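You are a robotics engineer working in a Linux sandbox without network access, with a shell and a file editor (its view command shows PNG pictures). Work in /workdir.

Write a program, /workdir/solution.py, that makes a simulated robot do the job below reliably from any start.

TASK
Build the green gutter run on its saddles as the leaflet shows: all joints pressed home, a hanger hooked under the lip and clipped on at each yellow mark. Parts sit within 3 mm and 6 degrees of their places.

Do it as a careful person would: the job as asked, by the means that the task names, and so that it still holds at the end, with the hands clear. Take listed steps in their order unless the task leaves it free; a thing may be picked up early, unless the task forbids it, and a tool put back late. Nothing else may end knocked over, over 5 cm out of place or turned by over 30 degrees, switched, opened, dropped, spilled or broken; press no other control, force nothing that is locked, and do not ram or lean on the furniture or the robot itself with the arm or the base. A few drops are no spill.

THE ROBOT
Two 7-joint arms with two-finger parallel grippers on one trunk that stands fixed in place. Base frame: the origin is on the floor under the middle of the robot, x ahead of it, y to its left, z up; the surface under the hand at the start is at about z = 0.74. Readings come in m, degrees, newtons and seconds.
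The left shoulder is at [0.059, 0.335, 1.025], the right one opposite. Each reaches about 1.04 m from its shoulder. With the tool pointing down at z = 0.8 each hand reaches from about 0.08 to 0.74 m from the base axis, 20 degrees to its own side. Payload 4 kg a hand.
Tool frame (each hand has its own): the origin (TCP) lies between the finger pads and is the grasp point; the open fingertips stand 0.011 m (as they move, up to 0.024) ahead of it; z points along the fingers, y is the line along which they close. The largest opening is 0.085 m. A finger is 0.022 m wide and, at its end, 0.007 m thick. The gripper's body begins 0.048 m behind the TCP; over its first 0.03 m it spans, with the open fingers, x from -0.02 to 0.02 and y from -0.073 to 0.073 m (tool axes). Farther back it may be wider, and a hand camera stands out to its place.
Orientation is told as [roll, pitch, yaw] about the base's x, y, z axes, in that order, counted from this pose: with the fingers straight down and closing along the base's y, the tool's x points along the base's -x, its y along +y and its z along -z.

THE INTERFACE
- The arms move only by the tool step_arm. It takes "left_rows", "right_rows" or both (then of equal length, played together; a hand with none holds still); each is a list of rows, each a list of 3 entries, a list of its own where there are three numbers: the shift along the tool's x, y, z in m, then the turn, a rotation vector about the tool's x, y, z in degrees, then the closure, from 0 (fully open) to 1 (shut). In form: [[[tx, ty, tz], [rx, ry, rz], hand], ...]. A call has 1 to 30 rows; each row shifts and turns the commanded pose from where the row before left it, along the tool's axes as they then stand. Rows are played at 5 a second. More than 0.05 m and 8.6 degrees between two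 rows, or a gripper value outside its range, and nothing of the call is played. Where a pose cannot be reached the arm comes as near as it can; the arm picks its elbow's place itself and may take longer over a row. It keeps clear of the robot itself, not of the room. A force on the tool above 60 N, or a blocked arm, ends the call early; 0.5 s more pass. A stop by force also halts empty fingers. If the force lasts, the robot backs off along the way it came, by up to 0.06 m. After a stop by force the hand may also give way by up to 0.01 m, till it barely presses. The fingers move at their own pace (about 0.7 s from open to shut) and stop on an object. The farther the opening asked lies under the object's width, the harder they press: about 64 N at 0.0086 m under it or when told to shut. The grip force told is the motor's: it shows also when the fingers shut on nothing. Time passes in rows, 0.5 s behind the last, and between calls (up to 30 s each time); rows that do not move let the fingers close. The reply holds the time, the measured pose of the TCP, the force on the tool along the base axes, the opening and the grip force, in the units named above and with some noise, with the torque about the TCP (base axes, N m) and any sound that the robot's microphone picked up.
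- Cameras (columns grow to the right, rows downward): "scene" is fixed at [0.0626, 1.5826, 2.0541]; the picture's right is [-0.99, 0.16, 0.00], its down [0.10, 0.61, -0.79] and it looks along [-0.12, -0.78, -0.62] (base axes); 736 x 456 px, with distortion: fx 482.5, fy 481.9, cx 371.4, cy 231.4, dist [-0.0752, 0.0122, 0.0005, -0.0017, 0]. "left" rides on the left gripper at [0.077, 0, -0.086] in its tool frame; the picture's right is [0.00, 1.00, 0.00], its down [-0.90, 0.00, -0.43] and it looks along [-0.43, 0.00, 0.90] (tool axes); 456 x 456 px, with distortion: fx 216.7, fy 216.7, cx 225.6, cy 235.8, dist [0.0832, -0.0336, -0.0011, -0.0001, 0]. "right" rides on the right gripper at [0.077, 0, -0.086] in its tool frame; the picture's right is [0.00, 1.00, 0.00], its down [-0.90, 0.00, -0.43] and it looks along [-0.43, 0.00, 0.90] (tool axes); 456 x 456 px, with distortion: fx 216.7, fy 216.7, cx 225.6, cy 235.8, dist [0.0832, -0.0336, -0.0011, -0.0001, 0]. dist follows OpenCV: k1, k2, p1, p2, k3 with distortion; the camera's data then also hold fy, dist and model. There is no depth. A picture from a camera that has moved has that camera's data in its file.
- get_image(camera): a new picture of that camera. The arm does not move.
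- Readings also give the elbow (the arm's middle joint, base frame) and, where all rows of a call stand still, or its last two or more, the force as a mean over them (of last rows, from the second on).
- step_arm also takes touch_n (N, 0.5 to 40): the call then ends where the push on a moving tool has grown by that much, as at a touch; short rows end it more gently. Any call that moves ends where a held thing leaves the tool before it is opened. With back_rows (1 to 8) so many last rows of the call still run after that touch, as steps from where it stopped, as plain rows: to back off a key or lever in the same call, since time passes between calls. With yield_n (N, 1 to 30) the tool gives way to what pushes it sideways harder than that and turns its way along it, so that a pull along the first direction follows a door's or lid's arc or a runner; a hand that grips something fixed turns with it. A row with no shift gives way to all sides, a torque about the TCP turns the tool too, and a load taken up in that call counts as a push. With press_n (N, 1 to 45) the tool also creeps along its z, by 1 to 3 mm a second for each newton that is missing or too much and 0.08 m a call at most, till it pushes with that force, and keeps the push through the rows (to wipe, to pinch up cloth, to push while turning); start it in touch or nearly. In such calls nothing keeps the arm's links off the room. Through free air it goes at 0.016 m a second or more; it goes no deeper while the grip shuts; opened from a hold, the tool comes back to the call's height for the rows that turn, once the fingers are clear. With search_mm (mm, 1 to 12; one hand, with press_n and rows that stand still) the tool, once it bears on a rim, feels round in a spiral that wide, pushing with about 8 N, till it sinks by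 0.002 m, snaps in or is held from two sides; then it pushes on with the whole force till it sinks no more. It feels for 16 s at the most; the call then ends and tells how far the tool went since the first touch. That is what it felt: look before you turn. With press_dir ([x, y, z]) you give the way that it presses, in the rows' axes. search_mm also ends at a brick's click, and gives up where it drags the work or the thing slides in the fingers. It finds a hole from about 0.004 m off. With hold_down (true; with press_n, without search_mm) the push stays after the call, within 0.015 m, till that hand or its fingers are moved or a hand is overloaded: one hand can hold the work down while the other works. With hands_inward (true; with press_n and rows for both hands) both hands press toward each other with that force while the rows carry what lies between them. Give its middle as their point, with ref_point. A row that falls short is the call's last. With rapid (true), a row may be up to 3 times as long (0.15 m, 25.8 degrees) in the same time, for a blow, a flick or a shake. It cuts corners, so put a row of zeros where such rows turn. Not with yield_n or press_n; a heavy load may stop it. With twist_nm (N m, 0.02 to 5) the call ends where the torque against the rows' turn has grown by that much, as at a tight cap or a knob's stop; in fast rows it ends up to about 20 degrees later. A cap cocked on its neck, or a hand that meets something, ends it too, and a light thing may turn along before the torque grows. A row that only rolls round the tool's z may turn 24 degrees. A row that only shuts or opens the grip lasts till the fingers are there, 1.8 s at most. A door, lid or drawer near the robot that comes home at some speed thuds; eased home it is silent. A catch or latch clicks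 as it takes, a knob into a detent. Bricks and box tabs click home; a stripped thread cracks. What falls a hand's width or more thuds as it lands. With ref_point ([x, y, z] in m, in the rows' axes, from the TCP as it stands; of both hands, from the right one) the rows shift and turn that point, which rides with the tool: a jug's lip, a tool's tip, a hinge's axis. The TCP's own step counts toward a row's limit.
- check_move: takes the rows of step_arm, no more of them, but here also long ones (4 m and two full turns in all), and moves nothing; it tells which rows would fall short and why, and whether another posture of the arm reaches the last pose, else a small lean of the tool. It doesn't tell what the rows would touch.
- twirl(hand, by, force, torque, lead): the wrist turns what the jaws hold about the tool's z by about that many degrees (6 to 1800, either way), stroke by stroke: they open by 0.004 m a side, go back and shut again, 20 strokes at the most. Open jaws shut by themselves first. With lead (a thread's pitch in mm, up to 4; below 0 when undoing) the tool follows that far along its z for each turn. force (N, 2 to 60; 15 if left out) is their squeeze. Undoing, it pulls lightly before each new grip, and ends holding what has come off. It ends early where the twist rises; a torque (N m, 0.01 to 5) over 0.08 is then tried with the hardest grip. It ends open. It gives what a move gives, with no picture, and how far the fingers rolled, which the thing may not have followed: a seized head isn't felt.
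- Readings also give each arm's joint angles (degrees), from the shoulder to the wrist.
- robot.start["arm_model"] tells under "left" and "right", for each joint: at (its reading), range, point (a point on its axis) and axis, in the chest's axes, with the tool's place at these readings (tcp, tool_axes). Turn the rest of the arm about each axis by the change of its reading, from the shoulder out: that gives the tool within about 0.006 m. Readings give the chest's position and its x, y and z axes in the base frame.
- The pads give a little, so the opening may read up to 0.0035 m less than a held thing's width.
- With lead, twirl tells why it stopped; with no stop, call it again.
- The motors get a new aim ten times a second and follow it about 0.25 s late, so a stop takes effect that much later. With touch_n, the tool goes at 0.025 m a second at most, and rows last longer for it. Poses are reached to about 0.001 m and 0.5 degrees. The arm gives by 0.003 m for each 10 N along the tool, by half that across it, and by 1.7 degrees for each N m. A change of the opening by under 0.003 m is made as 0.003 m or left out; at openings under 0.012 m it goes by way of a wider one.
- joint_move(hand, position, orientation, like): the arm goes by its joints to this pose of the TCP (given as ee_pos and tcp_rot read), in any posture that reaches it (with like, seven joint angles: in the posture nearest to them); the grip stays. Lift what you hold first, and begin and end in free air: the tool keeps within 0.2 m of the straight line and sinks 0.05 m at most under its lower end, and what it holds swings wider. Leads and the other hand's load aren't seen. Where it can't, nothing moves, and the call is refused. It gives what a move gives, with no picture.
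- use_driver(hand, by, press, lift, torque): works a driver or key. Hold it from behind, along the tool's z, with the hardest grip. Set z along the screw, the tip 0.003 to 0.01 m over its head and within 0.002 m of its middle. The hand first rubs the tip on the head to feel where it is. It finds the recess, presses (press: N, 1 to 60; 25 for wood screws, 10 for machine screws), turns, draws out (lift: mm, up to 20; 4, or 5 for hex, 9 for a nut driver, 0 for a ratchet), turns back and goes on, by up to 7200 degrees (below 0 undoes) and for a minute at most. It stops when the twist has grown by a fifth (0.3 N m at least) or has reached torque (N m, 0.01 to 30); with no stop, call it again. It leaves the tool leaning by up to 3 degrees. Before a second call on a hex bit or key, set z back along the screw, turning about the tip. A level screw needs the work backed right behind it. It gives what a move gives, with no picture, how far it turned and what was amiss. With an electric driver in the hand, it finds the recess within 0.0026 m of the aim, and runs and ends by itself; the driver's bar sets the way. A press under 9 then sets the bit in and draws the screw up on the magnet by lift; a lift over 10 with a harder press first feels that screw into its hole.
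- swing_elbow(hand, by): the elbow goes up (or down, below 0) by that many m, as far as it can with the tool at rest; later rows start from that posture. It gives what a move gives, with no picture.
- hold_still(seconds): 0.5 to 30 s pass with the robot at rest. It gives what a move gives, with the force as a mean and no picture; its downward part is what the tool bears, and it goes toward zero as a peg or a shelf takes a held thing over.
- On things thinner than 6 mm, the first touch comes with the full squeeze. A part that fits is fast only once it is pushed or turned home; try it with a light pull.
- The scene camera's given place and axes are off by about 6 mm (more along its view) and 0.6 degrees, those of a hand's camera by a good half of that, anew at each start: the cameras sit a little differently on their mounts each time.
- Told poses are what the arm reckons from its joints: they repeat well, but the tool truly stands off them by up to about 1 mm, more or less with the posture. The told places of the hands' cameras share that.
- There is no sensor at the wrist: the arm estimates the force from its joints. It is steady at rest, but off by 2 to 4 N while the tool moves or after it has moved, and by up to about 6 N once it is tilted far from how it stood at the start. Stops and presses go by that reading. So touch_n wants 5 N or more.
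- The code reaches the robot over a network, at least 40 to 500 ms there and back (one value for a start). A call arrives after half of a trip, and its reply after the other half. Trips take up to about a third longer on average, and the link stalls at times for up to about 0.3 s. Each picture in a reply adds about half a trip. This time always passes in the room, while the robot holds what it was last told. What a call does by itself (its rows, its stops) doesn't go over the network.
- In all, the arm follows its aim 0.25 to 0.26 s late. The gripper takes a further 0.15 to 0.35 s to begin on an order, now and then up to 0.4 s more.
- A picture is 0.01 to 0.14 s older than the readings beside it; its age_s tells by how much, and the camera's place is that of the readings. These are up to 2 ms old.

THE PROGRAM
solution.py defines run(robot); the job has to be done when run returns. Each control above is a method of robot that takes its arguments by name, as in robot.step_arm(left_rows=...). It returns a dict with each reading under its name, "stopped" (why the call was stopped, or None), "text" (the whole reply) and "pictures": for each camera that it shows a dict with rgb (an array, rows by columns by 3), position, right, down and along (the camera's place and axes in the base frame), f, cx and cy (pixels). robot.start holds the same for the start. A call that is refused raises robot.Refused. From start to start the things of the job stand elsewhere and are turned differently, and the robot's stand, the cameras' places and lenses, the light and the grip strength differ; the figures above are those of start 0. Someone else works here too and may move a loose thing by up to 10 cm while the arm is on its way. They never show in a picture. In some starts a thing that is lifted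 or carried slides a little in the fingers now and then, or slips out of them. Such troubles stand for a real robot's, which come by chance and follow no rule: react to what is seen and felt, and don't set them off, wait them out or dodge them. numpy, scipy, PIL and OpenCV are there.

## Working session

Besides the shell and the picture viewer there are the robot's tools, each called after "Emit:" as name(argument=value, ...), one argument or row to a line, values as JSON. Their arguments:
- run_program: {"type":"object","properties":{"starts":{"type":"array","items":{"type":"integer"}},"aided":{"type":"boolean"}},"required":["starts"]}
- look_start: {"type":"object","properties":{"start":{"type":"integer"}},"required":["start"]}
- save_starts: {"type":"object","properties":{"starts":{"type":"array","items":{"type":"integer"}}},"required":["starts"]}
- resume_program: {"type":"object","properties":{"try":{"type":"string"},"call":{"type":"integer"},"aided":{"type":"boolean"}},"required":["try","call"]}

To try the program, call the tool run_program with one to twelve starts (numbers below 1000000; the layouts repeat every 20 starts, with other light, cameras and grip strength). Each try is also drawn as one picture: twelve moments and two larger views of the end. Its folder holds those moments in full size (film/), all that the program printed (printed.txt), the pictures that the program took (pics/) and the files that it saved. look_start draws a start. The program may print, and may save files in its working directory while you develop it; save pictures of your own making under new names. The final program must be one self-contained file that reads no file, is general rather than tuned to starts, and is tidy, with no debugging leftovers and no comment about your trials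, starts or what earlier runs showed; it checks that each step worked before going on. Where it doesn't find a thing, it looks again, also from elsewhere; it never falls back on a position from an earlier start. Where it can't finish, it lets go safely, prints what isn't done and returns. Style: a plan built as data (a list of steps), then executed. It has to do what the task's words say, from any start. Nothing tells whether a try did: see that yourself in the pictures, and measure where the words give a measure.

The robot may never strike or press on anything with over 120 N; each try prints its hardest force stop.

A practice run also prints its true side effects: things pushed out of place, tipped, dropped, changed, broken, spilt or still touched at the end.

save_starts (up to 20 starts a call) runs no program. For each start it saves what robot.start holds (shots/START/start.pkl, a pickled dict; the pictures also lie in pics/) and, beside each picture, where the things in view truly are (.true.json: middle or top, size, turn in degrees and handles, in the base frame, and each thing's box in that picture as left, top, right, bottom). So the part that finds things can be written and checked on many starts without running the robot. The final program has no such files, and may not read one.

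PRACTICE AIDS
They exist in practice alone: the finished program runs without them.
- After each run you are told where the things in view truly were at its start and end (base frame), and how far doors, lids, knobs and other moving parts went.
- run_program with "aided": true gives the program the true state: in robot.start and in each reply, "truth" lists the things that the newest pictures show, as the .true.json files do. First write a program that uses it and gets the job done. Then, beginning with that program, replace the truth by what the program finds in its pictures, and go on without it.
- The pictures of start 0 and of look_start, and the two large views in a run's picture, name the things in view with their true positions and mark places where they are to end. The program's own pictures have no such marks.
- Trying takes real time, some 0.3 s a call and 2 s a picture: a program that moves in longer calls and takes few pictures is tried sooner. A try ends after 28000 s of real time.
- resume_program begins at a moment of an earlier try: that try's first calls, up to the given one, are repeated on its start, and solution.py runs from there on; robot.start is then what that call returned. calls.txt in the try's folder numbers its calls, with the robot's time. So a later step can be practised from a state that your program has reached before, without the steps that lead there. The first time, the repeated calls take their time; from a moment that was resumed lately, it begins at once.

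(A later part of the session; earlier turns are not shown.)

```bash
cd /workdir; cat src/h_bench.py
```

```text
# ---------------------------------------------------------------- looking and moving

# Places looked at first, for each hand: a spot on the board, the tool's lean about x and y, and its yaw.
SURVEY = [(((-90, 220), (0, 0, 90)), ((-90, -200), (0, 0, 90))),
          (((-110, 220), (0, -12, 180)), ((-110, -200), (0, 15, 180))),
          (((-70, 300), (0, 0, 270)), ((-90, -200), (25, 0, 270))),
          (((-110, 40), (20, 0, 270)), ((-90, -400), (0, 0, 270))),
          (((-110, 40), (0, 12, 180)), ((-110, -400), (0, -12, 180))),
          (((-110, 40), (-25, 0, 90)), ((-90, -400), (-25, 0, 90)))]


class Bench:
    """What is known of the things on the board, and the ways to look at them and to move among them."""

    def __init__(self, robot):
        self.rig = Rig(robot)
        self.left, self.right = self.rig.arms
        self.board, self.long = Thing("board", board_shape()), Thing("long gutter", gutter_shape(LONG, HOLE))
        self.parts, self.run = kit(), [self.long]  # run: all that is joined together
        self.home = None  # the long gutter's place in the board's frame
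        self.marks = []  # where along the run the hangers go
        self.posted = []  # hands that stand at the run to back it
        self.misses = []  # tool poses at which a grip has failed

    @property
    def things(self):
        return [thing for thing in (self.board, self.long, *self.parts) if thing.T is not None]

    @property
    def level(self):
        return self.board.T[2, 3] + BOARD_TOP

    def without(self, *things):
        return [thing for thing in self.things if thing not in things]

    def named(self, name):
        return next(part for part in self.parts if part.name == name)

    # ---- moving

    def way(self, arm, goal):
        """Up, across and down to a tool pose, no higher than the things under the way call for."""
        margin = 6 if arm.load else 16
        relief, points = Relief(self.without(arm.load), margin), arm.bulk
        a, b, ways = stance(arm.aim), stance(goal), []
        for corners in ([], [np.r_[a[0], b[1:]]], [np.r_[b[0], a[1:]]]):
            stances, height = [a, *corners, b], max(a[2], b[2])
            for p, q in zip(stances, stances[1:]):
                for s in np.linspace(p, q, int(np.linalg.norm((q - p) * (1, 1, 0, 2, 2, 2)) / 6) + 2):
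                    height = max(height, s[2] + margin - relief.room(apply(from_stance(s), points)))
            ways.append((height + 8 * len(corners), [from_stance(np.r_[s[:2], height, s[3:]]) for s in stances]))
        poses = [arm.aim, *min(ways, key=lambda entry: entry[0])[1], goal]
        return [T for last, T in zip(poses, poses[1:]) if max(apart(last, T)) > 0.5] or [goal]

    def travel(self, arm, goal):
        """Takes a hand to a tool pose in free air, after the other hand has made room."""
        other = self.right if arm is self.left else self.left
        if not other.load and other not in self.posted and arm.sign * (goal[1, 3] - other.T[1, 3]) < 300:
            self.park(other)
        try:
            arm.go(*self.way(arm, goal), speed=150 if arm.load else 220)
        finally:
            arm.aim, arm.trail = arm.T, []
        if apart(arm.T, goal)[0] > 8:
            raise Trouble(f"the {arm.side} hand does not reach its place")

    def unwind(self, arm):
        """Brings an arm to the posture in which its wrist can turn the tool freely both ways."""
        for x, y, z, lean in ((0.55, 0.22, 1.1, 15), (0.45, 0.3, 1.08, 0), (0.5, 0.35, 1.15, 0), (0.55, 0.4, 1.05, 10)):
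            try:
                self.rig.call("joint_move", hand=arm.side, position=[x, arm.sign * y, z], orientation=[0, -lean, 180],
                              like=[0, 15, 0, 85, 0, 80, 0])
            except self.rig.robot.Refused:
                continue
            arm.aim = arm.T
            return
        raise Trouble(f"the {arm.side} arm finds no way to its working posture")

    def park(self, arm):
        x, y, z = self.board.T[:3, 3]
        arm.go(*self.way(arm, at(430, y - 100 + arm.sign * 450, z + 250) @ down(180)), speed=220)
        arm.aim, arm.trail = arm.T, []

    def raise_hands(self):
        self.posted = []
        self.rig.go({arm: [at(z=max(0, self.level + 175 - arm.T[2, 3])) @ arm.aim] for arm in self.rig.arms}, speed=150)
        for arm in self.rig.arms:
            arm.aim, arm.trail = arm.T, []

    def withdraw(self, arm, by=70):
        arm.aim = arm.T
        arm.go(arm.aim @ at(z=-by), speed=100)
        arm.trail = []

    # ---- looking

    def viewpoint(self, arm, spot, lean_and_yaw, distance=265):
        """A tool pose, as near as can be to this lean, from which the camera has a spot in the middle of its clear field."""
        relief = Relief(self.things, 20)
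        changes = [(x, y, far) for x in range(-30, 31, 10) for y in range(-30, 31, 10) for far in range(0, 150, 15)]
        for x, y, far in sorted(changes, key=lambda change: np.hypot(*change[:2]) + change[2] / 5):
            T = from_stance(np.r_[spot, vec(x, y, 0) + lean_and_yaw]) @ at(*(-EYE - (distance + far) * vec(-0.15, 0, 0.99)))
            if arm.reaches(T) and relief.room(apply(T, hand_shape(85).cloud)) > 15:
                return T
        raise Trouble(f"the {arm.side} hand cannot look there")

    def find_board(self):
        views = [View(self.rig.now["pictures"][arm.side], Camera(), [arm.hand]) for arm in self.rig.arms]
        for arm in self.rig.arms:
            self.unwind(arm)
        for shift in (0, 170, -170):
            self.rig.go({arm: [at(500, arm.sign * 220 + shift, 1120) @ leaning(28)] for arm in self.rig.arms})
            views += [self.rig.look(arm) for arm in self.rig.arms]
            if Search(views, [], vec(250, -550, 780), vec(900, 650, 890), 5).find([self.long, self.board], 788) > SEEN:
                return
        raise Trouble("the long gutter is not in sight")

    def survey(self):
        self.find_board()
        views = {arm: [] for arm in self.rig.arms}
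        for stations in SURVEY:
            self.rig.go({arm: [self.viewpoint(arm, apply(self.board.T, (*spot, BOARD_TOP)), attitude, 280)]
                         for arm, (spot, attitude) in zip(views, stations)}, pause=2)
            for arm in views:
                views[arm].append(self.rig.look(arm))
        for arm in views:
            arm.trail = []
        self.take_stock(views)

    def take_stock(self, views):
        """Calibrates the cameras and finds everything, from each hand's views."""
        xs, ys = np.meshgrid(*(np.arange(low + 6, high - 6) for low, high in (BOARD_X, BOARD_Y)), indexing="ij")
        grid = apply(self.board.T, np.stack([xs, ys, np.full_like(xs, BOARD_TOP)], -1))
        level = np.mean([calibrate(arm.camera, views[arm], grid, self.level) for arm in views])
        views = sum(views.values(), [])
        heading = np.degrees(np.arctan2(self.board.T[1, 0], self.board.T[0, 0]))
        self.board.T = self.long.T = at(*self.board.T[:2, 3], level - BOARD_TOP) @ turn("z", heading)
        fit([self.long, self.board], views, [], vec(5, 5, 0.01, 0.001, 0.001, 2))
        fit([self.board], views, self.things, vec(2, 2, 0.01, 0.001, 0.001, 0.5))
        if self.track_run(views) < SEEN:
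            raise Trouble("the long gutter is not where it seemed to be")
        self.home = inv(self.board.T) @ self.long.T
        for cap in (part for part in self.parts if part.slot is not None):
            cap.T = self.board.T @ cap.slot
            if fit([cap], views, self.things, vec(4, 2, 1, 3, 1, 2)) < SEEN:
                cap.T = None
        search = self.search(views, self.things)
        for part in self.parts:
            if part.T is None:
                if search.find([part], self.level) > FOUND:
                    search.strike_out(part)
                else:
                    part.T = None
        self.marks = yellow_marks(self.long, views, self.without(self.long))

    def search(self, views, known, middle=None):
        if middle is None:
            points = apply(self.board.T, self.board.shape.cloud)
            return Search(views, known, points.min(axis=0) - (30, 30, 0), points.max(axis=0) + (30, 30, 60))
        return Search(views, known, np.r_[middle[:2] - 190, self.level - 15], np.r_[middle[:2] + 190, self.level + 160])

    def place_run(self, T):
        self.long.T = T
        for part in self.run[1:]:
            part.T = T @ part.seat

    def track_run(self, views, slack=vec(1.5, 2.5, 0.01, 0.001, 0.001, 0.3)):
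        """Corrects where the run lies, by its green parts."""
        before, green = self.long.T, [thing for thing in self.run if GREEN in thing.shape.stuff]
        agree = fit(green, views, self.things, slack, before @ at(20, -80, 0))
        self.place_run(self.long.T if agree > SEEN else before)
        return agree

    def inspect(self):
        """Looks along the whole run, and finds it and the board anew: the run may have slid, or rolled onto a saddle's cheek."""
        views = []
        for ys, attitude in (((150, -200), (0, -25, 180)), ((60, -340), (0, 0, 180))):
            self.rig.go({arm: self.way(arm, self.viewpoint(arm, apply(self.board.T, (0, y, 0)), attitude, 290))
                         for arm, y in zip(self.rig.arms, ys)})
            views += [self.rig.look(arm) for arm in self.rig.arms]
        for arm in self.rig.arms:
            arm.trail = []
        fit([self.board], views, self.things, vec(4, 6, 0.01, 0.001, 0.001, 1), reaches=(9, 5, 3, 2))
        home, tried = self.board.T @ self.home, []
        y = (inv(home) @ self.long.T)[1, 3]
        flat, free = vec(4, 6, 0.01, 0.001, 0.001, 1), vec(5, 6, 3, 1, 5, 1.5)
        for start, slack in (*((at(y=y + by), flat) for by in (0, -15, -30, -45, 15)),
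                             (at(6, y, 3) @ turn("y", -6), free), (at(-6, y, 3) @ turn("y", 6), free)):
            self.place_run(home @ start)
            tried.append((self.track_run(views, slack) - 0.05 * (slack is free), self.long.T))
            if tried[-1][0] > 0.6:
                break
        agree, T = max(tried, key=lambda entry: entry[0])
        self.place_run(T)
        if agree < SEEN:
            raise Trouble("the run is not seen on its saddles")
        return views

    def sight(self, arm):
        """Looks at what a hand holds, which may have slid in the fingers, and at the run."""
        view, part, before = self.rig.look(arm), arm.load, arm.load.T
        if arm.likeness and arm.likeness.follow(view, part, arm.T) < 0.45:
            part.T = before
            if not part.shape.is_round:  # a round part centres itself in its hole
                raise Trouble(f"the {part.name} is not seen in the hand")
        arm.held = inv(arm.T) @ part.T
        self.track_run([view])

    def seek(self, part):
        """Looks for a part around where it was, then all over the board."""
        places = [] if part.last_seen is None else [part.last_seen]
        places += [apply(self.board.T, (-70, y, 0)) for y in (250, 30, -200, -420)]
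        for place in places:
            arm = self.left if place[1] > 0 else self.right
            arm.jaws(OPEN)
            views = []
            for attitude in ((15, 0, 270), (0, -10, 180), (-15, 0, 90)):
                self.travel(arm, self.viewpoint(arm, np.r_[place[:2], self.level], attitude, 300))
                views.append(self.rig.look(arm))
            self.track_run(views)
            search = self.search(views, self.things, place)
            tried = [(search.find([part], self.level) + 0.05, part.T)]
            if tried[0][0] < 0.6:
                tried.append((search.find([part]), part.T))
            agree, part.T = max(tried, key=lambda entry: entry[0])
            if agree > FOUND and all(np.linalg.norm(part.middle - other.middle) > 12 for other in self.without(part)
                                     if other.name == part.name):
                return
            part.T = None
        raise Trouble(f"the {part.name} is not in sight")
```

```bash
cd /workdir; cat src/i_hands.py
```

```text
# ---------------------------------------------------------------- taking, carrying and laying down

STEEPEST = 60  # the most that a hand leans to turn a part over


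class Handling(Bench):

    @property
    def loose(self):
        return [part for part in self.parts if part not in self.run]

    def fits(self, room, T, grip, closed=None):
        """Whether the hand has room to come in along its fingers to a tool pose, and to shut there."""
        for width, back in (closed or grip.width, 0), *((grip.opening, back) for back in (0, 15, 30, 50, 75, 110, 160)):
            points = apply(T @ at(z=-back), hand_shape(round(width)).cloud)
            if points[:, 2].min() < self.level - 10 or room.touches(points, 2.5 if closed else 3):
                return False
        return apply(inv(self.board.T), points)[:, 0].max() < 200

    def shun(self, T):
        """A cost that keeps a grip that has failed from being tried again at once."""
        return 40 * sum(far < 10 and angle < 20 for far, angle in (apart(T, miss) for miss in self.misses))

    def choose(self, parts, arms, places):
        """A part, hand and grip with room to take the part and reach to bring it to these places on the run."""
        options = []
        for part in parts:
            for rank, grip in enumerate(part.grips):
                for twin in part.twins(15):
                    T = twin @ grip.tool
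                    poses = [T, T @ at(z=-50), *(self.long.T @ place @ grip.tool for place in places)]
                    swing = apart(T, poses[-1])[1]
                    options += [(rank + max(map(arm.stretch, poses)) / 30 + swing / 30 + self.shun(T), part, twin, arm, grip)
                                for arm in arms if lean_of(T) < 50 and all(map(arm.reaches, poses))]
        rooms = {part: Room(self.without(part)) for part in parts}
        for _, part, twin, arm, grip in sorted(options, key=lambda option: option[0]):
            if self.fits(rooms[part], twin @ grip.tool, grip):
                part.T = twin
                return part, arm, grip
        return None

    def above(self, T):
        """The tool pose, back along the fingers, at which the open hand is over everything."""
        relief, points = Relief(self.things, 8), hand_shape(85).cloud
        poses = [T @ at(z=-back) for back in range(45, 250, 15)]
        return next((B for B in poses if relief.room(apply(B, points)) > 12), poses[-1])

    def look_again(self, part, arm, grip):
        """Brings the hand over a part for a last look. Returns False if the part is no longer where it was."""
        arm.jaws(OPEN)
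        normal = part.T[:3, 1] * -np.sign(part.shape.middle[1])
        if part.slot is not None and abs(normal[2]) < 0.5:  # from above, a standing cap is seen only edge on
            self.travel(arm, self.viewpoint(arm, part.middle, (-30 * normal[1], 30 * normal[0], 180), 190))
        else:
            self.travel(arm, self.above(part.T @ grip.tool))
        before = part.T
        if fit([part], [self.rig.look(arm)], self.things, vec(4, 4, 0.3, 0.3, 0.3, 4), reaches=(9, 5, 3, 2)) < SEEN:
            part.T = before
            self.misses.append(part.T @ grip.tool)
            part.lose()
            return False
        if part.shape.is_round:
            part.T = spun_like(part.T, before)
        return part.shape.gap(before, part.T) < 5

    def pick(self, part, arm, grip):
        """Grips a part. Returns False if it is no longer where it was."""
        if not self.look_again(part, arm, grip):
            return False
        T = part.T @ grip.tool
        if apart(arm.T, T)[1] > 8:
            self.travel(arm, self.above(T))
        arm.jaws(grip.opening)
        arm.settle(T @ at(z=-42), speed=80)
        blocked = arm.go(T, touch_n=14, may_stop=True)
        if not blocked:
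            arm.jaws(grip.shut)
        if blocked or abs(arm.width - grip.width) > 3.5:
            arm.jaws(grip.opening)
            self.misses.append(T)
            part.lose()
            raise Trouble(f"the fingers missed the {part.name}")
        off = unscrew(inv(arm.T) @ T) * (1, 0, 1, 0, 1, 0)  # the pads centre the part and turn it square to them
        arm.load, arm.grip, arm.held, arm.likeness = part, grip, screw(off) @ inv(grip.tool), None
        part.T, arm.trail = arm.T @ arm.held, []
        self.draw_out(arm)
        return True

    def draw_out(self, arm):
        """Slides a part that has just been gripped out from under whatever overhangs it."""
        others = self.without(arm.load) if arm.load.slot is None else self.without(arm.load, self.board)
        room, points = Room(others), apply(arm.T, arm.bulk[::2])

        def scrape(shift):
            path = np.r_[np.linspace((0, 0, 6), (*shift, 6), 4), np.linspace((*shift, 6), (*shift, 140), 12)]
            return sum(room.touches(points + step, 2) for step in path) + np.linalg.norm(shift) / 5

        if scrape((0, 0)) > 12:
            shifts = [far * vec(np.cos(a), np.sin(a)) for far in (0, 20, 45, 80) for a in np.arange(8 if far else 1) * np.pi / 4]
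            arm.go(at(z=6) @ arm.aim, at(*min(shifts, key=scrape), 6) @ arm.aim, speed=40)
            arm.trail = []

    def memorise(self, arm):
        """Notes how the held part looks in the hand, from the least height at which nothing hides it."""
        eye, others = apply(arm.T, EYE), self.without(arm.load)
        rays = apply(arm.load.T, arm.load.shape.cloud[::5]) - eye
        lift = next((z for z in range(0, 120, 10) if np.mean(cast(eye + (0, 0, z), rays, others)[1] < 0.95) < 0.1), 120)
        if lift:
            arm.go(at(z=lift + 5) @ arm.aim, speed=100)
            arm.trail = []
        arm.likeness = Likeness(self.rig.look(arm), arm.load)

    def take(self, parts, arms, places):
        """Takes one of these parts so that it can be brought to these places; returns the hand that has it."""
        for _ in range(10):
            for part in parts:
                if part.T is None:
                    self.seek(part)
            choice = self.choose(parts, arms, places)
            if choice is None:
                self.free_up(parts[0])
            elif self.pick(*choice):
                part, arm, _ = choice
                if part.slot is None:  # a cap in the hand is seen only edge on
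                    self.memorise(arm)
                return arm
        raise Trouble(f"the {parts[0].name} cannot be taken")

    def tool_for(self, arm, place):
        """The tool pose that has the held part at this place in the long gutter's frame."""
        return self.long.T @ place @ inv(arm.held)

    def bring(self, arm, place):
        """Carries the held part to a place by the run, and sets it there by sight."""
        self.travel(arm, self.tool_for(arm, place))
        self.aim_at(arm, place)

    def aim_at(self, arm, place):
        for _ in range(3):
            self.sight(arm)
            off = arm.load.shape.gap(arm.load.T, self.long.T @ place)
            arm.aim = arm.T
            arm.settle(self.tool_for(arm, place), speed=30, spin=10)
            if off < 3:
                break
        arm.tare()

    def let_go(self, arm, opening=None):
        arm.load = None
        arm.jaws(opening or arm.grip.opening)

    # ---- laying down and turning over

    def free_spots(self, part):
        """The roomiest places on the board's front strip."""
        points = np.concatenate([apply(inv(self.board.T) @ thing.T, thing.shape.cloud) for thing in self.without(part)])
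        spots = np.array([(x, y) for x in (-165, -150, -180) for y in range(-480, 290, 15)], float)
        room = cKDTree(points[points[:, 2] > BOARD_TOP + 3, :2]).query(spots)[0].clip(None, 90)
        far = np.abs(spots - (-165, apply(inv(self.board.T), part.middle)[1])) @ (0.7, 0.04)
        chosen = []
        for spot in spots[np.argsort(far - room)]:
            if len(chosen) < 7 and all(np.linalg.norm(spot - other) > 40 for other in chosen):
                chosen.append(spot)
        return chosen

    def restings(self, part, tool):
        """The ways to hold a part so that it falls into one of its rests when let go, each as a cost and an orientation.

        tool is the tool's pose in the part's frame. The orientation is None for a cap's slot."""
        for rank, (rest, basin) in enumerate(part.rests):
            lean, axis = lean_of(rest @ tool), unit(np.cross((0, 0, -1), (rest @ tool)[:3, 2]))
            for tilt in {max(lean - most, 0) for most in (45, STEEPEST)}:
                for heading in (0, 30, -30, 60, -60, 90, -90, 135, -135, 180) if tilt <= basin else ():
                    cost = 150 * rank + 1.5 * tilt + (lean - tilt) / 2 + abs(heading) / 5
                    if part.slot is None or rank:
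                        yield cost, turn("z", heading) @ screw(np.r_[0, 0, 0, -np.radians(tilt) * axis]) @ rest
                    elif heading == 0:
                        yield cost, None

    def landing(self, part, arm, grip, orientation, spots, room):
        """The tool pose with which a hand can lay a part down in this orientation, if there is one."""
        if orientation is None:
            places = [self.board.T @ part.slot]
        else:
            middle, low = apply(orientation, part.shape.middle), apply(orientation, part.shape.cloud)[:, 2].min()
            places = [self.board.T @ at(*(spot - middle[:2]), BOARD_TOP - low) @ orientation for spot in spots]
        for place in places:
            T, points = place @ grip.tool, apply(place, part.shape.cloud[::3])
            if (arm.reaches(T) and arm.reaches(T @ at(z=-70)) and arm.reaches(at(z=60) @ T)
                    and (orientation is None or not room.touches(points + (0, 0, 13), 12)) and self.fits(room, T, grip)):
                return T
        return None

    def set_down(self, arm, T):
        """Lowers the held part till the board bears it, feeling for the gap of a slot, and lets go."""
        part = arm.load
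        self.travel(arm, at(z=24) @ T)
        for shift in (0, 2, -2, 4, -4, 0):
            arm.settle(at(0, shift, 24) @ T, speed=40)
            arm.go(at(0, shift, -2) @ T, touch_n=7, may_stop=True)
            if arm.T[2, 3] < T[2, 3] + 9:
                break
        arm.go(arm.T, speed=20)
        self.let_go(arm)
        part.lose()
        self.withdraw(arm, 90)

    def put_down(self, arm):
        """Lays down what a hand holds, as well as its grip allows."""
        part, spots, room = arm.load, self.free_spots(arm.load), Room(self.without(arm.load))
        grip = Grip(inv(arm.held), arm.grip.opening, arm.grip.shut, arm.grip.width)
        as_held = inv(self.board.T) @ pose(rotation=part.T[:3, :3])
        for _, orientation in [*sorted(self.restings(part, grip.tool), key=lambda entry: entry[0]), (0, as_held)]:
            T = self.landing(part, arm, grip, orientation, spots, room)
            if T is not None:
                return self.set_down(arm, T)
        return self.set_down(arm, at(z=-Relief(self.without(part)).room(apply(arm.T, arm.bulk))) @ arm.T)

    def relay(self, part):
        """Takes a part any way it can be taken and lays it down in a better way. Returns False if there is none."""
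        room, whole_room, spots = Room(self.without(part)), Room(self.things), self.free_spots(part)
        options = [(cost + lean_of(T) / 2 + grip.weakness(part.shape) + self.shun(T), twin, grip, orientation)
                   for twin in part.twins(45) for grip in part.pinches for T in [twin @ grip.tool]
                   if lean_of(T) <= STEEPEST and grip.weakness(part.shape) < 90
                   for cost, orientation in self.restings(part, grip.tool)]
        free = {}
        for _, twin, grip, orientation in sorted(options, key=lambda option: option[0]):
            T, key = twin @ grip.tool, (id(twin), grip)
            for arm in sorted(self.rig.arms, key=lambda arm: -arm.sign * T[1, 3]):
                if not (arm.reaches(T) and arm.reaches(T @ at(z=-70))):
                    continue
                if key not in free:
                    free[key] = self.fits(whole_room, T, grip, grip.width + 8)
                landing = self.landing(part, arm, grip, orientation, spots, room) if free[key] else None
                if landing is not None and arm.can_pass(at(z=120) @ T, T, at(z=60) @ T, at(z=60) @ landing, landing):
                    part.T = twin
                    if self.pick(part, arm, grip):
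                        self.set_down(arm, landing @ inv(grip.tool) @ inv(arm.held))
                    return True
        return False

    def free_up(self, part):
        """Lays a part so that it can be taken, or else moves a neighbour out of the way."""
        near = sorted((other for other in self.loose if other.T is not None),
                      key=lambda other: np.linalg.norm(other.middle - part.middle))
        for other in near[:3]:
            if self.relay(other):
                if other.T is None:
                    self.seek(other)
                return
        raise Trouble(f"there is no way to take the {part.name}")
```

```bash
cd /workdir; cat src/j_steps.py; cat dev/hooks.py; cat dev/ed.py dev/lg.sh
```

```text
# ---------------------------------------------------------------- the steps

SIDE = 19.5  # from the TCP to the flat side of the open gripper
SADDLE = -238.0  # the near face of the short gutter's first saddle
HARDEST = 50.0  # the most that a joint is pressed with
ATTEMPTS = 5  # at each step
HOOKING = [(-30, 110, 30), (-36, 64, 30), (-47, 63.5, 30), (-52, 65, 30), (-56.5, 67, 22), (-59, 67.5, 15), (-58, 67.5, 8),
           (-55, 67, 4), (-54, 67, 0)]  # the way of a hanger's heel: x, z and tilt


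def hanger_place(y, x, z, tilt):
    """A hanger whose heel, the foot of its hook, is at this place, with its back end raised by the tilt."""
    return at(x, y, z) @ turn("y", -tilt) @ at(58.5, 0, -6)


class Job(Handling):

    # ---- pressing

    def along(self, arm, by):
        """The arm's aim, shifted along the run."""
        return at(*(by * self.long.T[:3, 1])) @ arm.aim

    def end_post(self, arm, yaw, end, gap):
        """Where the side of an open gripper stands square before an end of the run."""
        return self.long.T @ at(8, end + arm.sign * (SIDE + gap), -5) @ down(yaw)

    def stand_by(self, arm, yaw, end):
        arm.jaws(OPEN)
        self.travel(arm, at(z=125) @ self.end_post(arm, yaw, end, 9))
        self.track_run([self.rig.look(arm)])
        post = self.end_post(arm, yaw, end, 9)
        arm.go(at(z=125) @ post, at(z=30) @ post, speed=100)
        if arm.go(post, touch_n=14, may_stop=True):
            raise Trouble("something is in the way at the gutter's end")
        arm.tare()
        self.posted.append(arm)

    def hold(self, arm, frame, grips):
        """Takes hold of the run with the first of these grips that the hand can reach."""
        room = Room(self.things)
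        grip = next((grip for grip in grips if arm.reaches(at(z=60) @ frame @ grip.tool)
                     and self.fits(room, frame @ grip.tool, grip, 14)), None)
        if grip is None:
            raise Trouble(f"the {arm.side} hand finds no hold on the run")
        tool = inv(self.long.T) @ frame @ grip.tool
        arm.jaws(OPEN)
        self.travel(arm, self.above(self.long.T @ tool))
        self.track_run([self.rig.look(arm)])
        arm.jaws(grip.opening)
        arm.settle(self.long.T @ tool @ at(z=-48), speed=80)
        if arm.go(self.long.T @ tool, touch_n=14, may_stop=True):
            raise Trouble("the fingers met something at the run")
        arm.jaws(0)
        arm.tare()
        self.posted.append(arm)

    def squeeze(self, part, share=1.0):
        """Both hands press toward each other, harder and harder, until a part snaps home. Returns whether it did.

        With a share under 1, the right hand takes only that much of the push and a saddle the rest."""
        span = self.left.T[1, 3] - self.right.T[1, 3]
        try:
            for want in np.arange(5, HARDEST + 12, 4.0).clip(None, HARDEST):
                if self.rig.snaps or self.left.T[1, 3] - self.right.T[1, 3] < span - 22:
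                    break
                pushes = vec(*(arm.sign * arm.force @ self.long.T[:3, 1] for arm in self.rig.arms))
                steps = (0.7 * (want * vec(1, share) - (pushes if share < 1 else pushes.mean()))).clip(-3, 4)
                if self.rig.go({arm: [self.along(arm, -arm.sign * step)] for arm, step in zip(self.rig.arms, steps)},
                               speed=15, pause=2, may_stop=True):
                    break
        finally:
            if self.rig.snaps:
                self.join(part)
            self.rig.go({arm: [arm.T] for arm in self.rig.arms}, speed=40, pause=2, may_stop=True)
        return part in self.run

    def press_down(self, arm, most, step=4.0):
        """Presses straight down until a snap or this force."""
        for _ in range(int(45 / step)):
            if self.rig.snaps or arm.force[2] > most or arm.go(at(z=-step) @ arm.aim, speed=25, may_stop=True):
                break
        arm.go(arm.T, speed=40, may_stop=True)
        return self.rig.snaps > 0

    def join(self, part):
        """Counts a part as fixed to the run."""
        part.T = self.long.T @ part.seat
        self.run.append(part)
        for arm in self.rig.arms:
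            arm.load, arm.trail = None, []

    def lies_at(self, part, place, within):
        if part.T is None:
            self.seek(part)
        return part.shape.gap(part.T, self.long.T @ place) < within

    # ---- the leaflet's steps

    def put_joiner(self, joiner):
        left, right = self.rig.arms
        self.take([joiner], [right], [joiner.seat])
        self.stand_by(left, 90, LONG)
        self.bring(right, at(0, -38, -0.7) @ joiner.seat)
        left.go(self.end_post(left, 90, LONG, 0), speed=20)
        self.slide_on(right, at(z=-0.7) @ joiner.seat)
        slide = SADDLE + JOINER + 4 - (inv(self.board.T) @ self.long.T @ joiner.seat)[1, 3]
        self.rig.go({arm: [self.along(arm, slide)] for arm in self.rig.arms}, speed=30, pause=2)
        if not self.squeeze(joiner, 0.53):
            raise Trouble("the joiner does not snap")
        self.rig.go({left: [self.end_post(left, 90, LONG, 9)], right: [self.tool_for(right, joiner.seat)]}, speed=30)
        self.let_go(right)
        self.raise_hands()

    def slide_on(self, arm, place):
        """Slides the held part along the run into its place."""
        arm.go(self.tool_for(arm, place), speed=20, pause=2)
        if abs(arm.force @ self.long.T[:3, 1]) > 12 or not self.lies_at(arm.load, place, 7):
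            raise Trouble(f"the {arm.load.name} catches on the way in")

    def put_short(self, short):
        left, right = self.rig.arms
        if not self.lies_at(short, at(y=-4) @ short.seat, 6):
            self.take([short], [right], [short.seat])
            self.stand_by(left, 90, LONG)
            self.bring(right, at(0, -38, 1.5) @ short.seat)
            left.go(self.end_post(left, 90, LONG, 0), speed=20)
            self.slide_on(right, at(0, -2, 0.5) @ short.seat)
            self.let_go(right)
            self.withdraw(right)
        else:
            self.stand_by(left, 90, LONG)
            left.go(self.end_post(left, 90, LONG, 0), speed=20)
        end = (inv(self.long.T) @ short.T)[1, 3] - SHORT
        self.stand_by(right, 270, end)
        right.go(self.end_post(right, 270, end, 0), speed=20)
        if not self.squeeze(short):
            raise Trouble("the short gutter does not snap")
        self.rig.go({arm: [self.along(arm, arm.sign * 10)] for arm in self.rig.arms}, speed=30)
        self.raise_hands()

    def read_marks(self):
        for lean, y in ((-35, 0), (-25, 0), (-35, -160), (-35, 160)):
            arm = self.left if y > 0 else self.right
            self.travel(arm, self.viewpoint(arm, apply(self.long.T, (40, y - 257 * (y == 0), 0)), (0, lean, 180), 220))
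            views = [self.rig.look(arm)]
            self.track_run(views)
            for gutter in (self.long, self.named("short gutter")):
                for mark in yellow_marks(gutter, views, self.without(gutter)):
                    mark += (inv(self.long.T) @ gutter.T)[1, 3]
                    if all(abs(mark - known) > 20 for known in self.marks):
                        self.marks = sorted([*self.marks, mark])
            if len(self.marks) == 3:
                return
        raise Trouble("the three yellow marks are not found")

    def put_hanger(self, number):
        y = self.marks[number]
        way = [hanger_place(y, *point) for point in HOOKING]
        hangers = [part for part in self.loose if part.name == "hanger"]
        arm = self.take([part for part in hangers if part.last_seen is not None][:1] or hangers, self.rig.arms, [way[0], way[-1]])
        hanger = arm.load
        hanger.seat = hanger_place(y, -55, 67.5, 0)
        self.bring(arm, way[0])
        arm.go(self.tool_for(arm, way[1]), speed=60)
        self.aim_at(arm, way[1])
        arm.go(*(self.tool_for(arm, place) for place in way[2:4]), speed=20, pause=0)
        self.sight(arm)
        arm.go(*(self.tool_for(arm, place) for place in way[3:6]), speed=20, spin=10, pause=0)
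        self.sight(arm)
        if np.linalg.norm(arm.force) > 12:
            raise Trouble("the hanger's hook does not go under the lip")
        arm.go(*(self.tool_for(arm, place) for place in way[5:]), speed=20, spin=10, pause=0)
        self.press_down(arm, 30, 5)
        self.sight(arm)
        if not self.lies_at(hanger, hanger.seat, 5):
            raise Trouble("the hanger does not clip on")
        self.let_go(arm)
        self.join(hanger)
        self.withdraw(arm)

    def lower_into(self, arm, heights):
        """Lowers the held part, by sight, through these heights over its seat and on till it is borne."""
        part = arm.load
        self.travel(arm, self.tool_for(arm, at(z=heights[0]) @ part.seat))
        for height in heights[1:]:
            self.aim_at(arm, at(z=height) @ part.seat)
        arm.go(self.tool_for(arm, part.seat), touch_n=9, may_stop=True)
        arm.go(arm.T, speed=20)
        self.sight(arm)
        if not self.lies_at(part, part.seat, 13):
            raise Trouble(f"the {part.name} does not go in")

    def put_outlet(self, outlet):
        if not self.lies_at(outlet, outlet.seat, 8):
            arm = self.take([outlet], self.rig.arms, [outlet.seat])
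            self.lower_into(arm, (125, 90, 36))
            self.let_go(arm, 66)
            outlet.T = self.long.T @ outlet.seat
            arm.go(outlet.T @ at(z=70) @ down(180), speed=60)
        else:
            arm = min(self.rig.arms, key=lambda arm: arm.stretch(outlet.T @ down(180)))
            self.travel(arm, outlet.T @ at(z=150) @ down(180))
        arm.jaws(44)
        arm.go(outlet.T @ at(z=65) @ down(180), speed=60)
        arm.tare()
        arm.go(outlet.T @ at(z=33 + fingertip(44)) @ down(180), speed=25)
        if not self.press_down(arm, HARDEST):
            outlet.lose()
            raise Trouble("the outlet does not snap")
        self.join(outlet)
        self.withdraw(arm, 100)

    def put_strainer(self, strainer):
        if not self.lies_at(strainer, strainer.seat, 4):
            arm = self.take([strainer], self.rig.arms, [strainer.seat])
            self.lower_into(arm, (115, 70, 28))
            self.let_go(arm, 68)
            self.withdraw(arm)
            agree = fit([strainer], [self.rig.look(arm)], self.things, vec(2, 2, 5, 4, 4, 0.1))
            if agree < SEEN or not self.lies_at(strainer, strainer.seat, 5):
                strainer.lose()
                raise Trouble("the strainer is not seen in the outlet")
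        self.join(strainer)

    def put_cap(self, cap):
        """The cap comes in low and is lifted till it bears the gutter's end: that sets its height, however it sits in the fingers."""
        arm, other = self.rig.arms if cap.name == "left cap" else self.rig.arms[::-1]
        self.take([cap], [arm], [cap.seat])
        if arm is self.left:
            end = self.named("short gutter").seat[1, 3] - SHORT
            self.stand_by(other, 90, end)
            other.go(self.end_post(other, 90, end, 0), speed=20)
        else:
            grips = [Grip(at(15, -1, z) @ leaning(lean), 20) for z in (70, 76, 82) for lean in (0, 10, 20)]
            self.hold(other, self.named("left cap").T, grips)
        self.bring(arm, at(0, arm.sign * 24, -2) @ cap.seat)
        self.slide_on(arm, at(0, arm.sign * 2, -2) @ cap.seat)
        for lift in (3, 7, 11):
            arm.go(self.tool_for(arm, at(0, arm.sign, lift) @ cap.seat), speed=10)
            if self.squeeze(cap):
                break
        else:
            raise Trouble(f"the {cap.name} does not snap")
        arm.go(at(z=1 - lift) @ arm.aim, speed=10)
        self.let_go(arm)
        if arm is self.left:
            other.go(self.along(other, -10), speed=30)
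        else:
            other.jaws(20)
        self.raise_hands()

    def centre_run(self, within=1.5):
        """Sets the run back where the long gutter lay at first, with a hand on the back wall near each end."""
        for _ in range(4):
            self.inspect()
            home = self.board.T @ self.home
            if max(part.shape.gap(part.T, home @ inv(self.long.T) @ part.T) for part in self.run) < within:
                return
            far = (-310, -220) if self.named("short gutter") in self.run else ()
            self.hold(self.left, self.long.T, wall_grips((70, 140, 0, -30)))
            self.hold(self.right, self.long.T, wall_grips((*far, -115, -130)))
            goals = {arm: home @ inv(self.long.T) @ arm.T for arm in self.rig.arms}
            if self.long.T[2, 3] > home[2, 3] + 1:
                self.rig.go({arm: [at(z=8) @ arm.aim, at(z=12) @ T] for arm, T in goals.items()}, speed=15, spin=10)
            for _ in range(2):
                for arm in goals:
                    arm.aim = arm.T
                self.rig.go({arm: [T] for arm, T in goals.items()}, speed=15, spin=10, pause=2)
            self.rig.go({arm: [arm.T] for arm in goals}, speed=15)
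            self.place_run(home)
            for arm in goals:
                arm.jaws(18)
            for arm in goals:
                self.withdraw(arm)
                arm.jaws(OPEN)
            self.posted = []
        raise Trouble("the run does not come to lie in its place")

    def stand_clear(self):
        """Backs both hands out and lays down what they hold."""
        for arm in sorted(self.rig.arms, key=lambda arm: bool(arm.load)):
            if not arm.load and arm.width < 10:
                arm.jaws(18)
            arm.retrace()
        if self.home is not None:
            self.raise_hands()
        for arm in self.rig.arms:
            if arm.load:
                self.put_down(arm)
            arm.jaws(OPEN)

    def recover(self):
        """Makes ready for another attempt: the hands empty, the run on its saddles."""
        self.stand_clear()
        if self.home is not None:
            self.centre_run(8)


@dataclass
class Step:
    what: str
    action: Callable
    part: str = None  # the part that it puts on the run
    number: int = None  # which hanger

    def done(self, job):
        return sum(part.name == self.part for part in job.run) > (self.number or 0)

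    def carry_out(self, job):
        arguments = [] if self.part is None else [job.named(self.part) if self.number is None else self.number]
        self.action(job, *arguments)


def plan():
    return [Step("find the board and the parts", Job.survey),
            Step("press the joiner onto the long gutter", Job.put_joiner, "joiner"),
            Step("press the short gutter into the joiner", Job.put_short, "short gutter"),
            Step("find the yellow marks", Job.read_marks),
            *(Step(f"hook and clip on hanger {number + 1}", Job.put_hanger, "hanger", number) for number in range(3)),
            Step("press the outlet into its hole", Job.put_outlet, "outlet"),
            Step("set the strainer into the outlet", Job.put_strainer, "strainer"),
            Step("press on the left cap", Job.put_cap, "left cap"),
            Step("press on the right cap", Job.put_cap, "right cap"),
            Step("set the run in its place on the saddles", Job.centre_run)]


def run(robot):
    job, steps = Job(robot), plan()
    for number, step in enumerate(steps):
        job.rig.snaps = 0
        for attempt in range(ATTEMPTS):
            try:
                if attempt:
                    job.recover()
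                if not step.done(job):
                    step.carry_out(job)
                break
            except (Trouble, robot.Refused) as trouble:
                print(f"{step.what}: {trouble}")
        else:
            with suppress(Trouble, robot.Refused):
                job.stand_clear()
            print("not done:", "; ".join(step.what for step in steps[number:]))
            return


# ================= DEV HOOKS
import pickle,time,os,traceback
np.set_printoptions(suppress=True,precision=1,linewidth=200)
_log=open('log.txt','w',buffering=1)
def log(*a): print(*a,file=_log)
class D: n=0; job=None; truth=None; pic=0; G=np.zeros(3); t0=time.time(); depth=0
_NAMES={'long gutter':'long','short gutter':'short','left cap':'left-hand','right cap':'right-hand'}
def _truth(t):
    if not D.truth or t.name=='board': return ''
    c=[u for u in D.truth if _NAMES.get(t.name,t.name) in u['name']]
    if not c: return ''
    p=apply(t.T,t.shape.cloud); m=t.middle; u=min(c,key=lambda u:np.linalg.norm(np.array(u['centre'])*1000-m))
    return f"err{m-np.array(u['centre'])*1000} y{u.get('yaw')} t{u.get('tilt')}"
def _pose(t): return f"{t.name} {t.middle-D.G} {Rot.from_matrix(t.T[:3,:3]).as_euler('xyz',degrees=True)}"
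_call=Rig.call
def call(self,control,**k):
    r=_call(self,control,**k); D.n+=1; l=self.now
    s=' '.join(x for x in l['text'].split('\n') if x.startswith('heard') or 'reach' in x)
    out=f"#{D.n} [{l['clock']:.0f}]"
    for a in self.arms:
        if f'{a.side}_rows' in k or k.get('hand')==a.side:
            st=stance(a.T); out+=f" {a.side[0].upper()}{st[:3]-D.G}{st[3:]} F{a.force.round().astype(int)} w{a.width:.1f} d{apart(a.T,a.aim)[0]:.1f}"
    log(out,(r or '')[:90],s[:70]); return r
Rig.call=call
def look(self,arm):
    r=self.robot.get_image(camera=arm.side); D.n+=1; D.truth=r.get('truth'); pic=r['pictures'][arm.side]
    v=View(pic,arm.camera,[a.hand for a in self.arms]); v.n=D.n; j=D.job
    pickle.dump(dict(pic={k:(cv2.imencode('.png',x)[1] if k=='rgb' else x) for k,x in pic.items()},side=arm.side,truth=D.truth,hands=[(a.T,a.width) for a in self.arms],error=arm.camera.error,wood=arm.camera.wood,
        things=[(t.name,t.T) for t in j.things],load=[j.things.index(a.load) if a.load in j.things else None for a in self.arms],run=[j.things.index(t) for t in j.run if t in j.things]),open(f'v{D.n:03d}.pkl','wb'))
    log(f"#{D.n} look {arm.side}"); return v
Rig.look=look
def _wrapfit(f,name):
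    def g(things,*a,**k):
        D.depth+=1; before=things[0].T
        try: r=f(things,*a,**k)
        finally: D.depth-=1
        if not D.depth:
            t=things[0]; mv='' if before is None else f"moved{t.middle-apply(before,t.shape.middle)}"
            log(f"     {name} {r:.2f} n{getattr(fit0,'n',0) or getattr(globals()['fit'],'n',0)} {getattr(globals()['best_fit'],'all','') if name=='best' else ''} {_pose(t)} {mv} {_truth(t)}")
        return r
    return g
fit0=fit; fit=_wrapfit(fit,'fit'); best_fit=_wrapfit(best_fit,'best')
_init=Bench.__init__
def init(self,robot): D.job=self; _init(self,robot)
Bench.__init__=init
def _wrapstep(cls,name):
    f=getattr(cls,name)
    def g(self,*a,**k):
        log(f"--- {name} {[getattr(x,'name',getattr(x,'side',x)) for x in a if not isinstance(x,(list,tuple,np.ndarray))]} real {time.time()-D.t0:.0f}")
        try: r=f(self,*a,**k)
        except Exception as e:
            log('!!!',name,type(e).__name__,e if isinstance(e,Trouble) else traceback.format_exc()); raise
        if name=='find_board': D.G=np.r_[np.round(self.long.T[:2,3]/10)*10,788]
        if name in('survey','read_marks'): log('marks',np.array(self.marks),'level',self.level,[a.camera.error for a in self.rig.arms])
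        return r
    setattr(cls,name,g)
for _n in dir(Job):
    if _n.startswith('put_') or _n in STEPS_LOGGED: _wrapstep(Job,_n)

_follow=Likeness.follow
def follow(self,view,part,tool):
    r=_follow(self,view,part,tool); log(f"     follow {r:.2f} {Likeness.info[0]} {_pose(part)} {_truth(part)}"); return r
Likeness.follow=follow

# state for resumed runs
def _save(job,name):
    pickle.dump(dict(G=D.G,things=[t.T for t in (job.board,job.long,*job.parts)],seats=[p.seat for p in job.parts],run=[job.parts.index(p) for p in job.run[1:]],home=job.home,marks=job.marks,
        cams=[(a.camera.error,a.camera.wood) for a in job.rig.arms],closure=[a.closure for a in job.rig.arms],aims=[a.aim for a in job.rig.arms]),open(name,'wb'))
def _load(job,name):
    d=pickle.load(open(name,'rb')); D.G=d['G']
    for t,T in zip((job.board,job.long,*job.parts),d['things']): t.T=T
    for p,s in zip(job.parts,d['seats']): p.seat=s
    job.run+=[job.parts[i] for i in d['run']]; job.home=d['home']; job.marks=d['marks']
    for a,c,cl,aim in zip(job.rig.arms,d['cams'],d['closure'],d['aims']): a.camera.error,a.camera.wood=c; a.closure=cl; a.aim=aim
_carry=Step.carry_out
def carry_out(self,job):
    if job.home is not None: _save(job,f's{D.n:03d}.pkl')
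    log(f'=== {self.what} (state {D.n})'); return _carry(self,job)
Step.carry_out=carry_out
_can=Arm.can_pass
def can_pass(self,*way):
    r=_can(self,*way); D.n+=1; log(f'#{D.n} can_pass',self.side,r,stance(way[1])-np.r_[D.G,0,0,0],stance(way[-1])-np.r_[D.G,0,0,0]); return r
Arm.can_pass=can_pass
def sub(f,a,b,n=1):
    f='/workdir/'+f; s=open(f).read(); assert s.count(a)>=1,(f,a); assert n==0 or s.count(a)==1,('many',f,a); open(f,'w').write(s.replace(a,b))
def between(f,a,z,b):
    "replace from a up to (not including) z"
    f='/workdir/'+f; s=open(f).read(); i=s.index(a); j=s.index(z,i+1) if z else len(s); open(f,'w').write(s[:i]+b+s[j:])
#!/bin/bash
# lg.sh RUN_start from to : compact log by call number
f=$(ls -d /workdir/runs/$1*|head -1)/log.txt
awk -v a=$2 -v b=$3 '/^#/{n=substr($1,2)+0} n>=a&&n<=b' $f | grep -v " look " | sed -E 's/\[ +/[/g; s/ +/ /g; s/ \]/]/g; s/long gutter/run/' | cut -c1-${4:-200}
```

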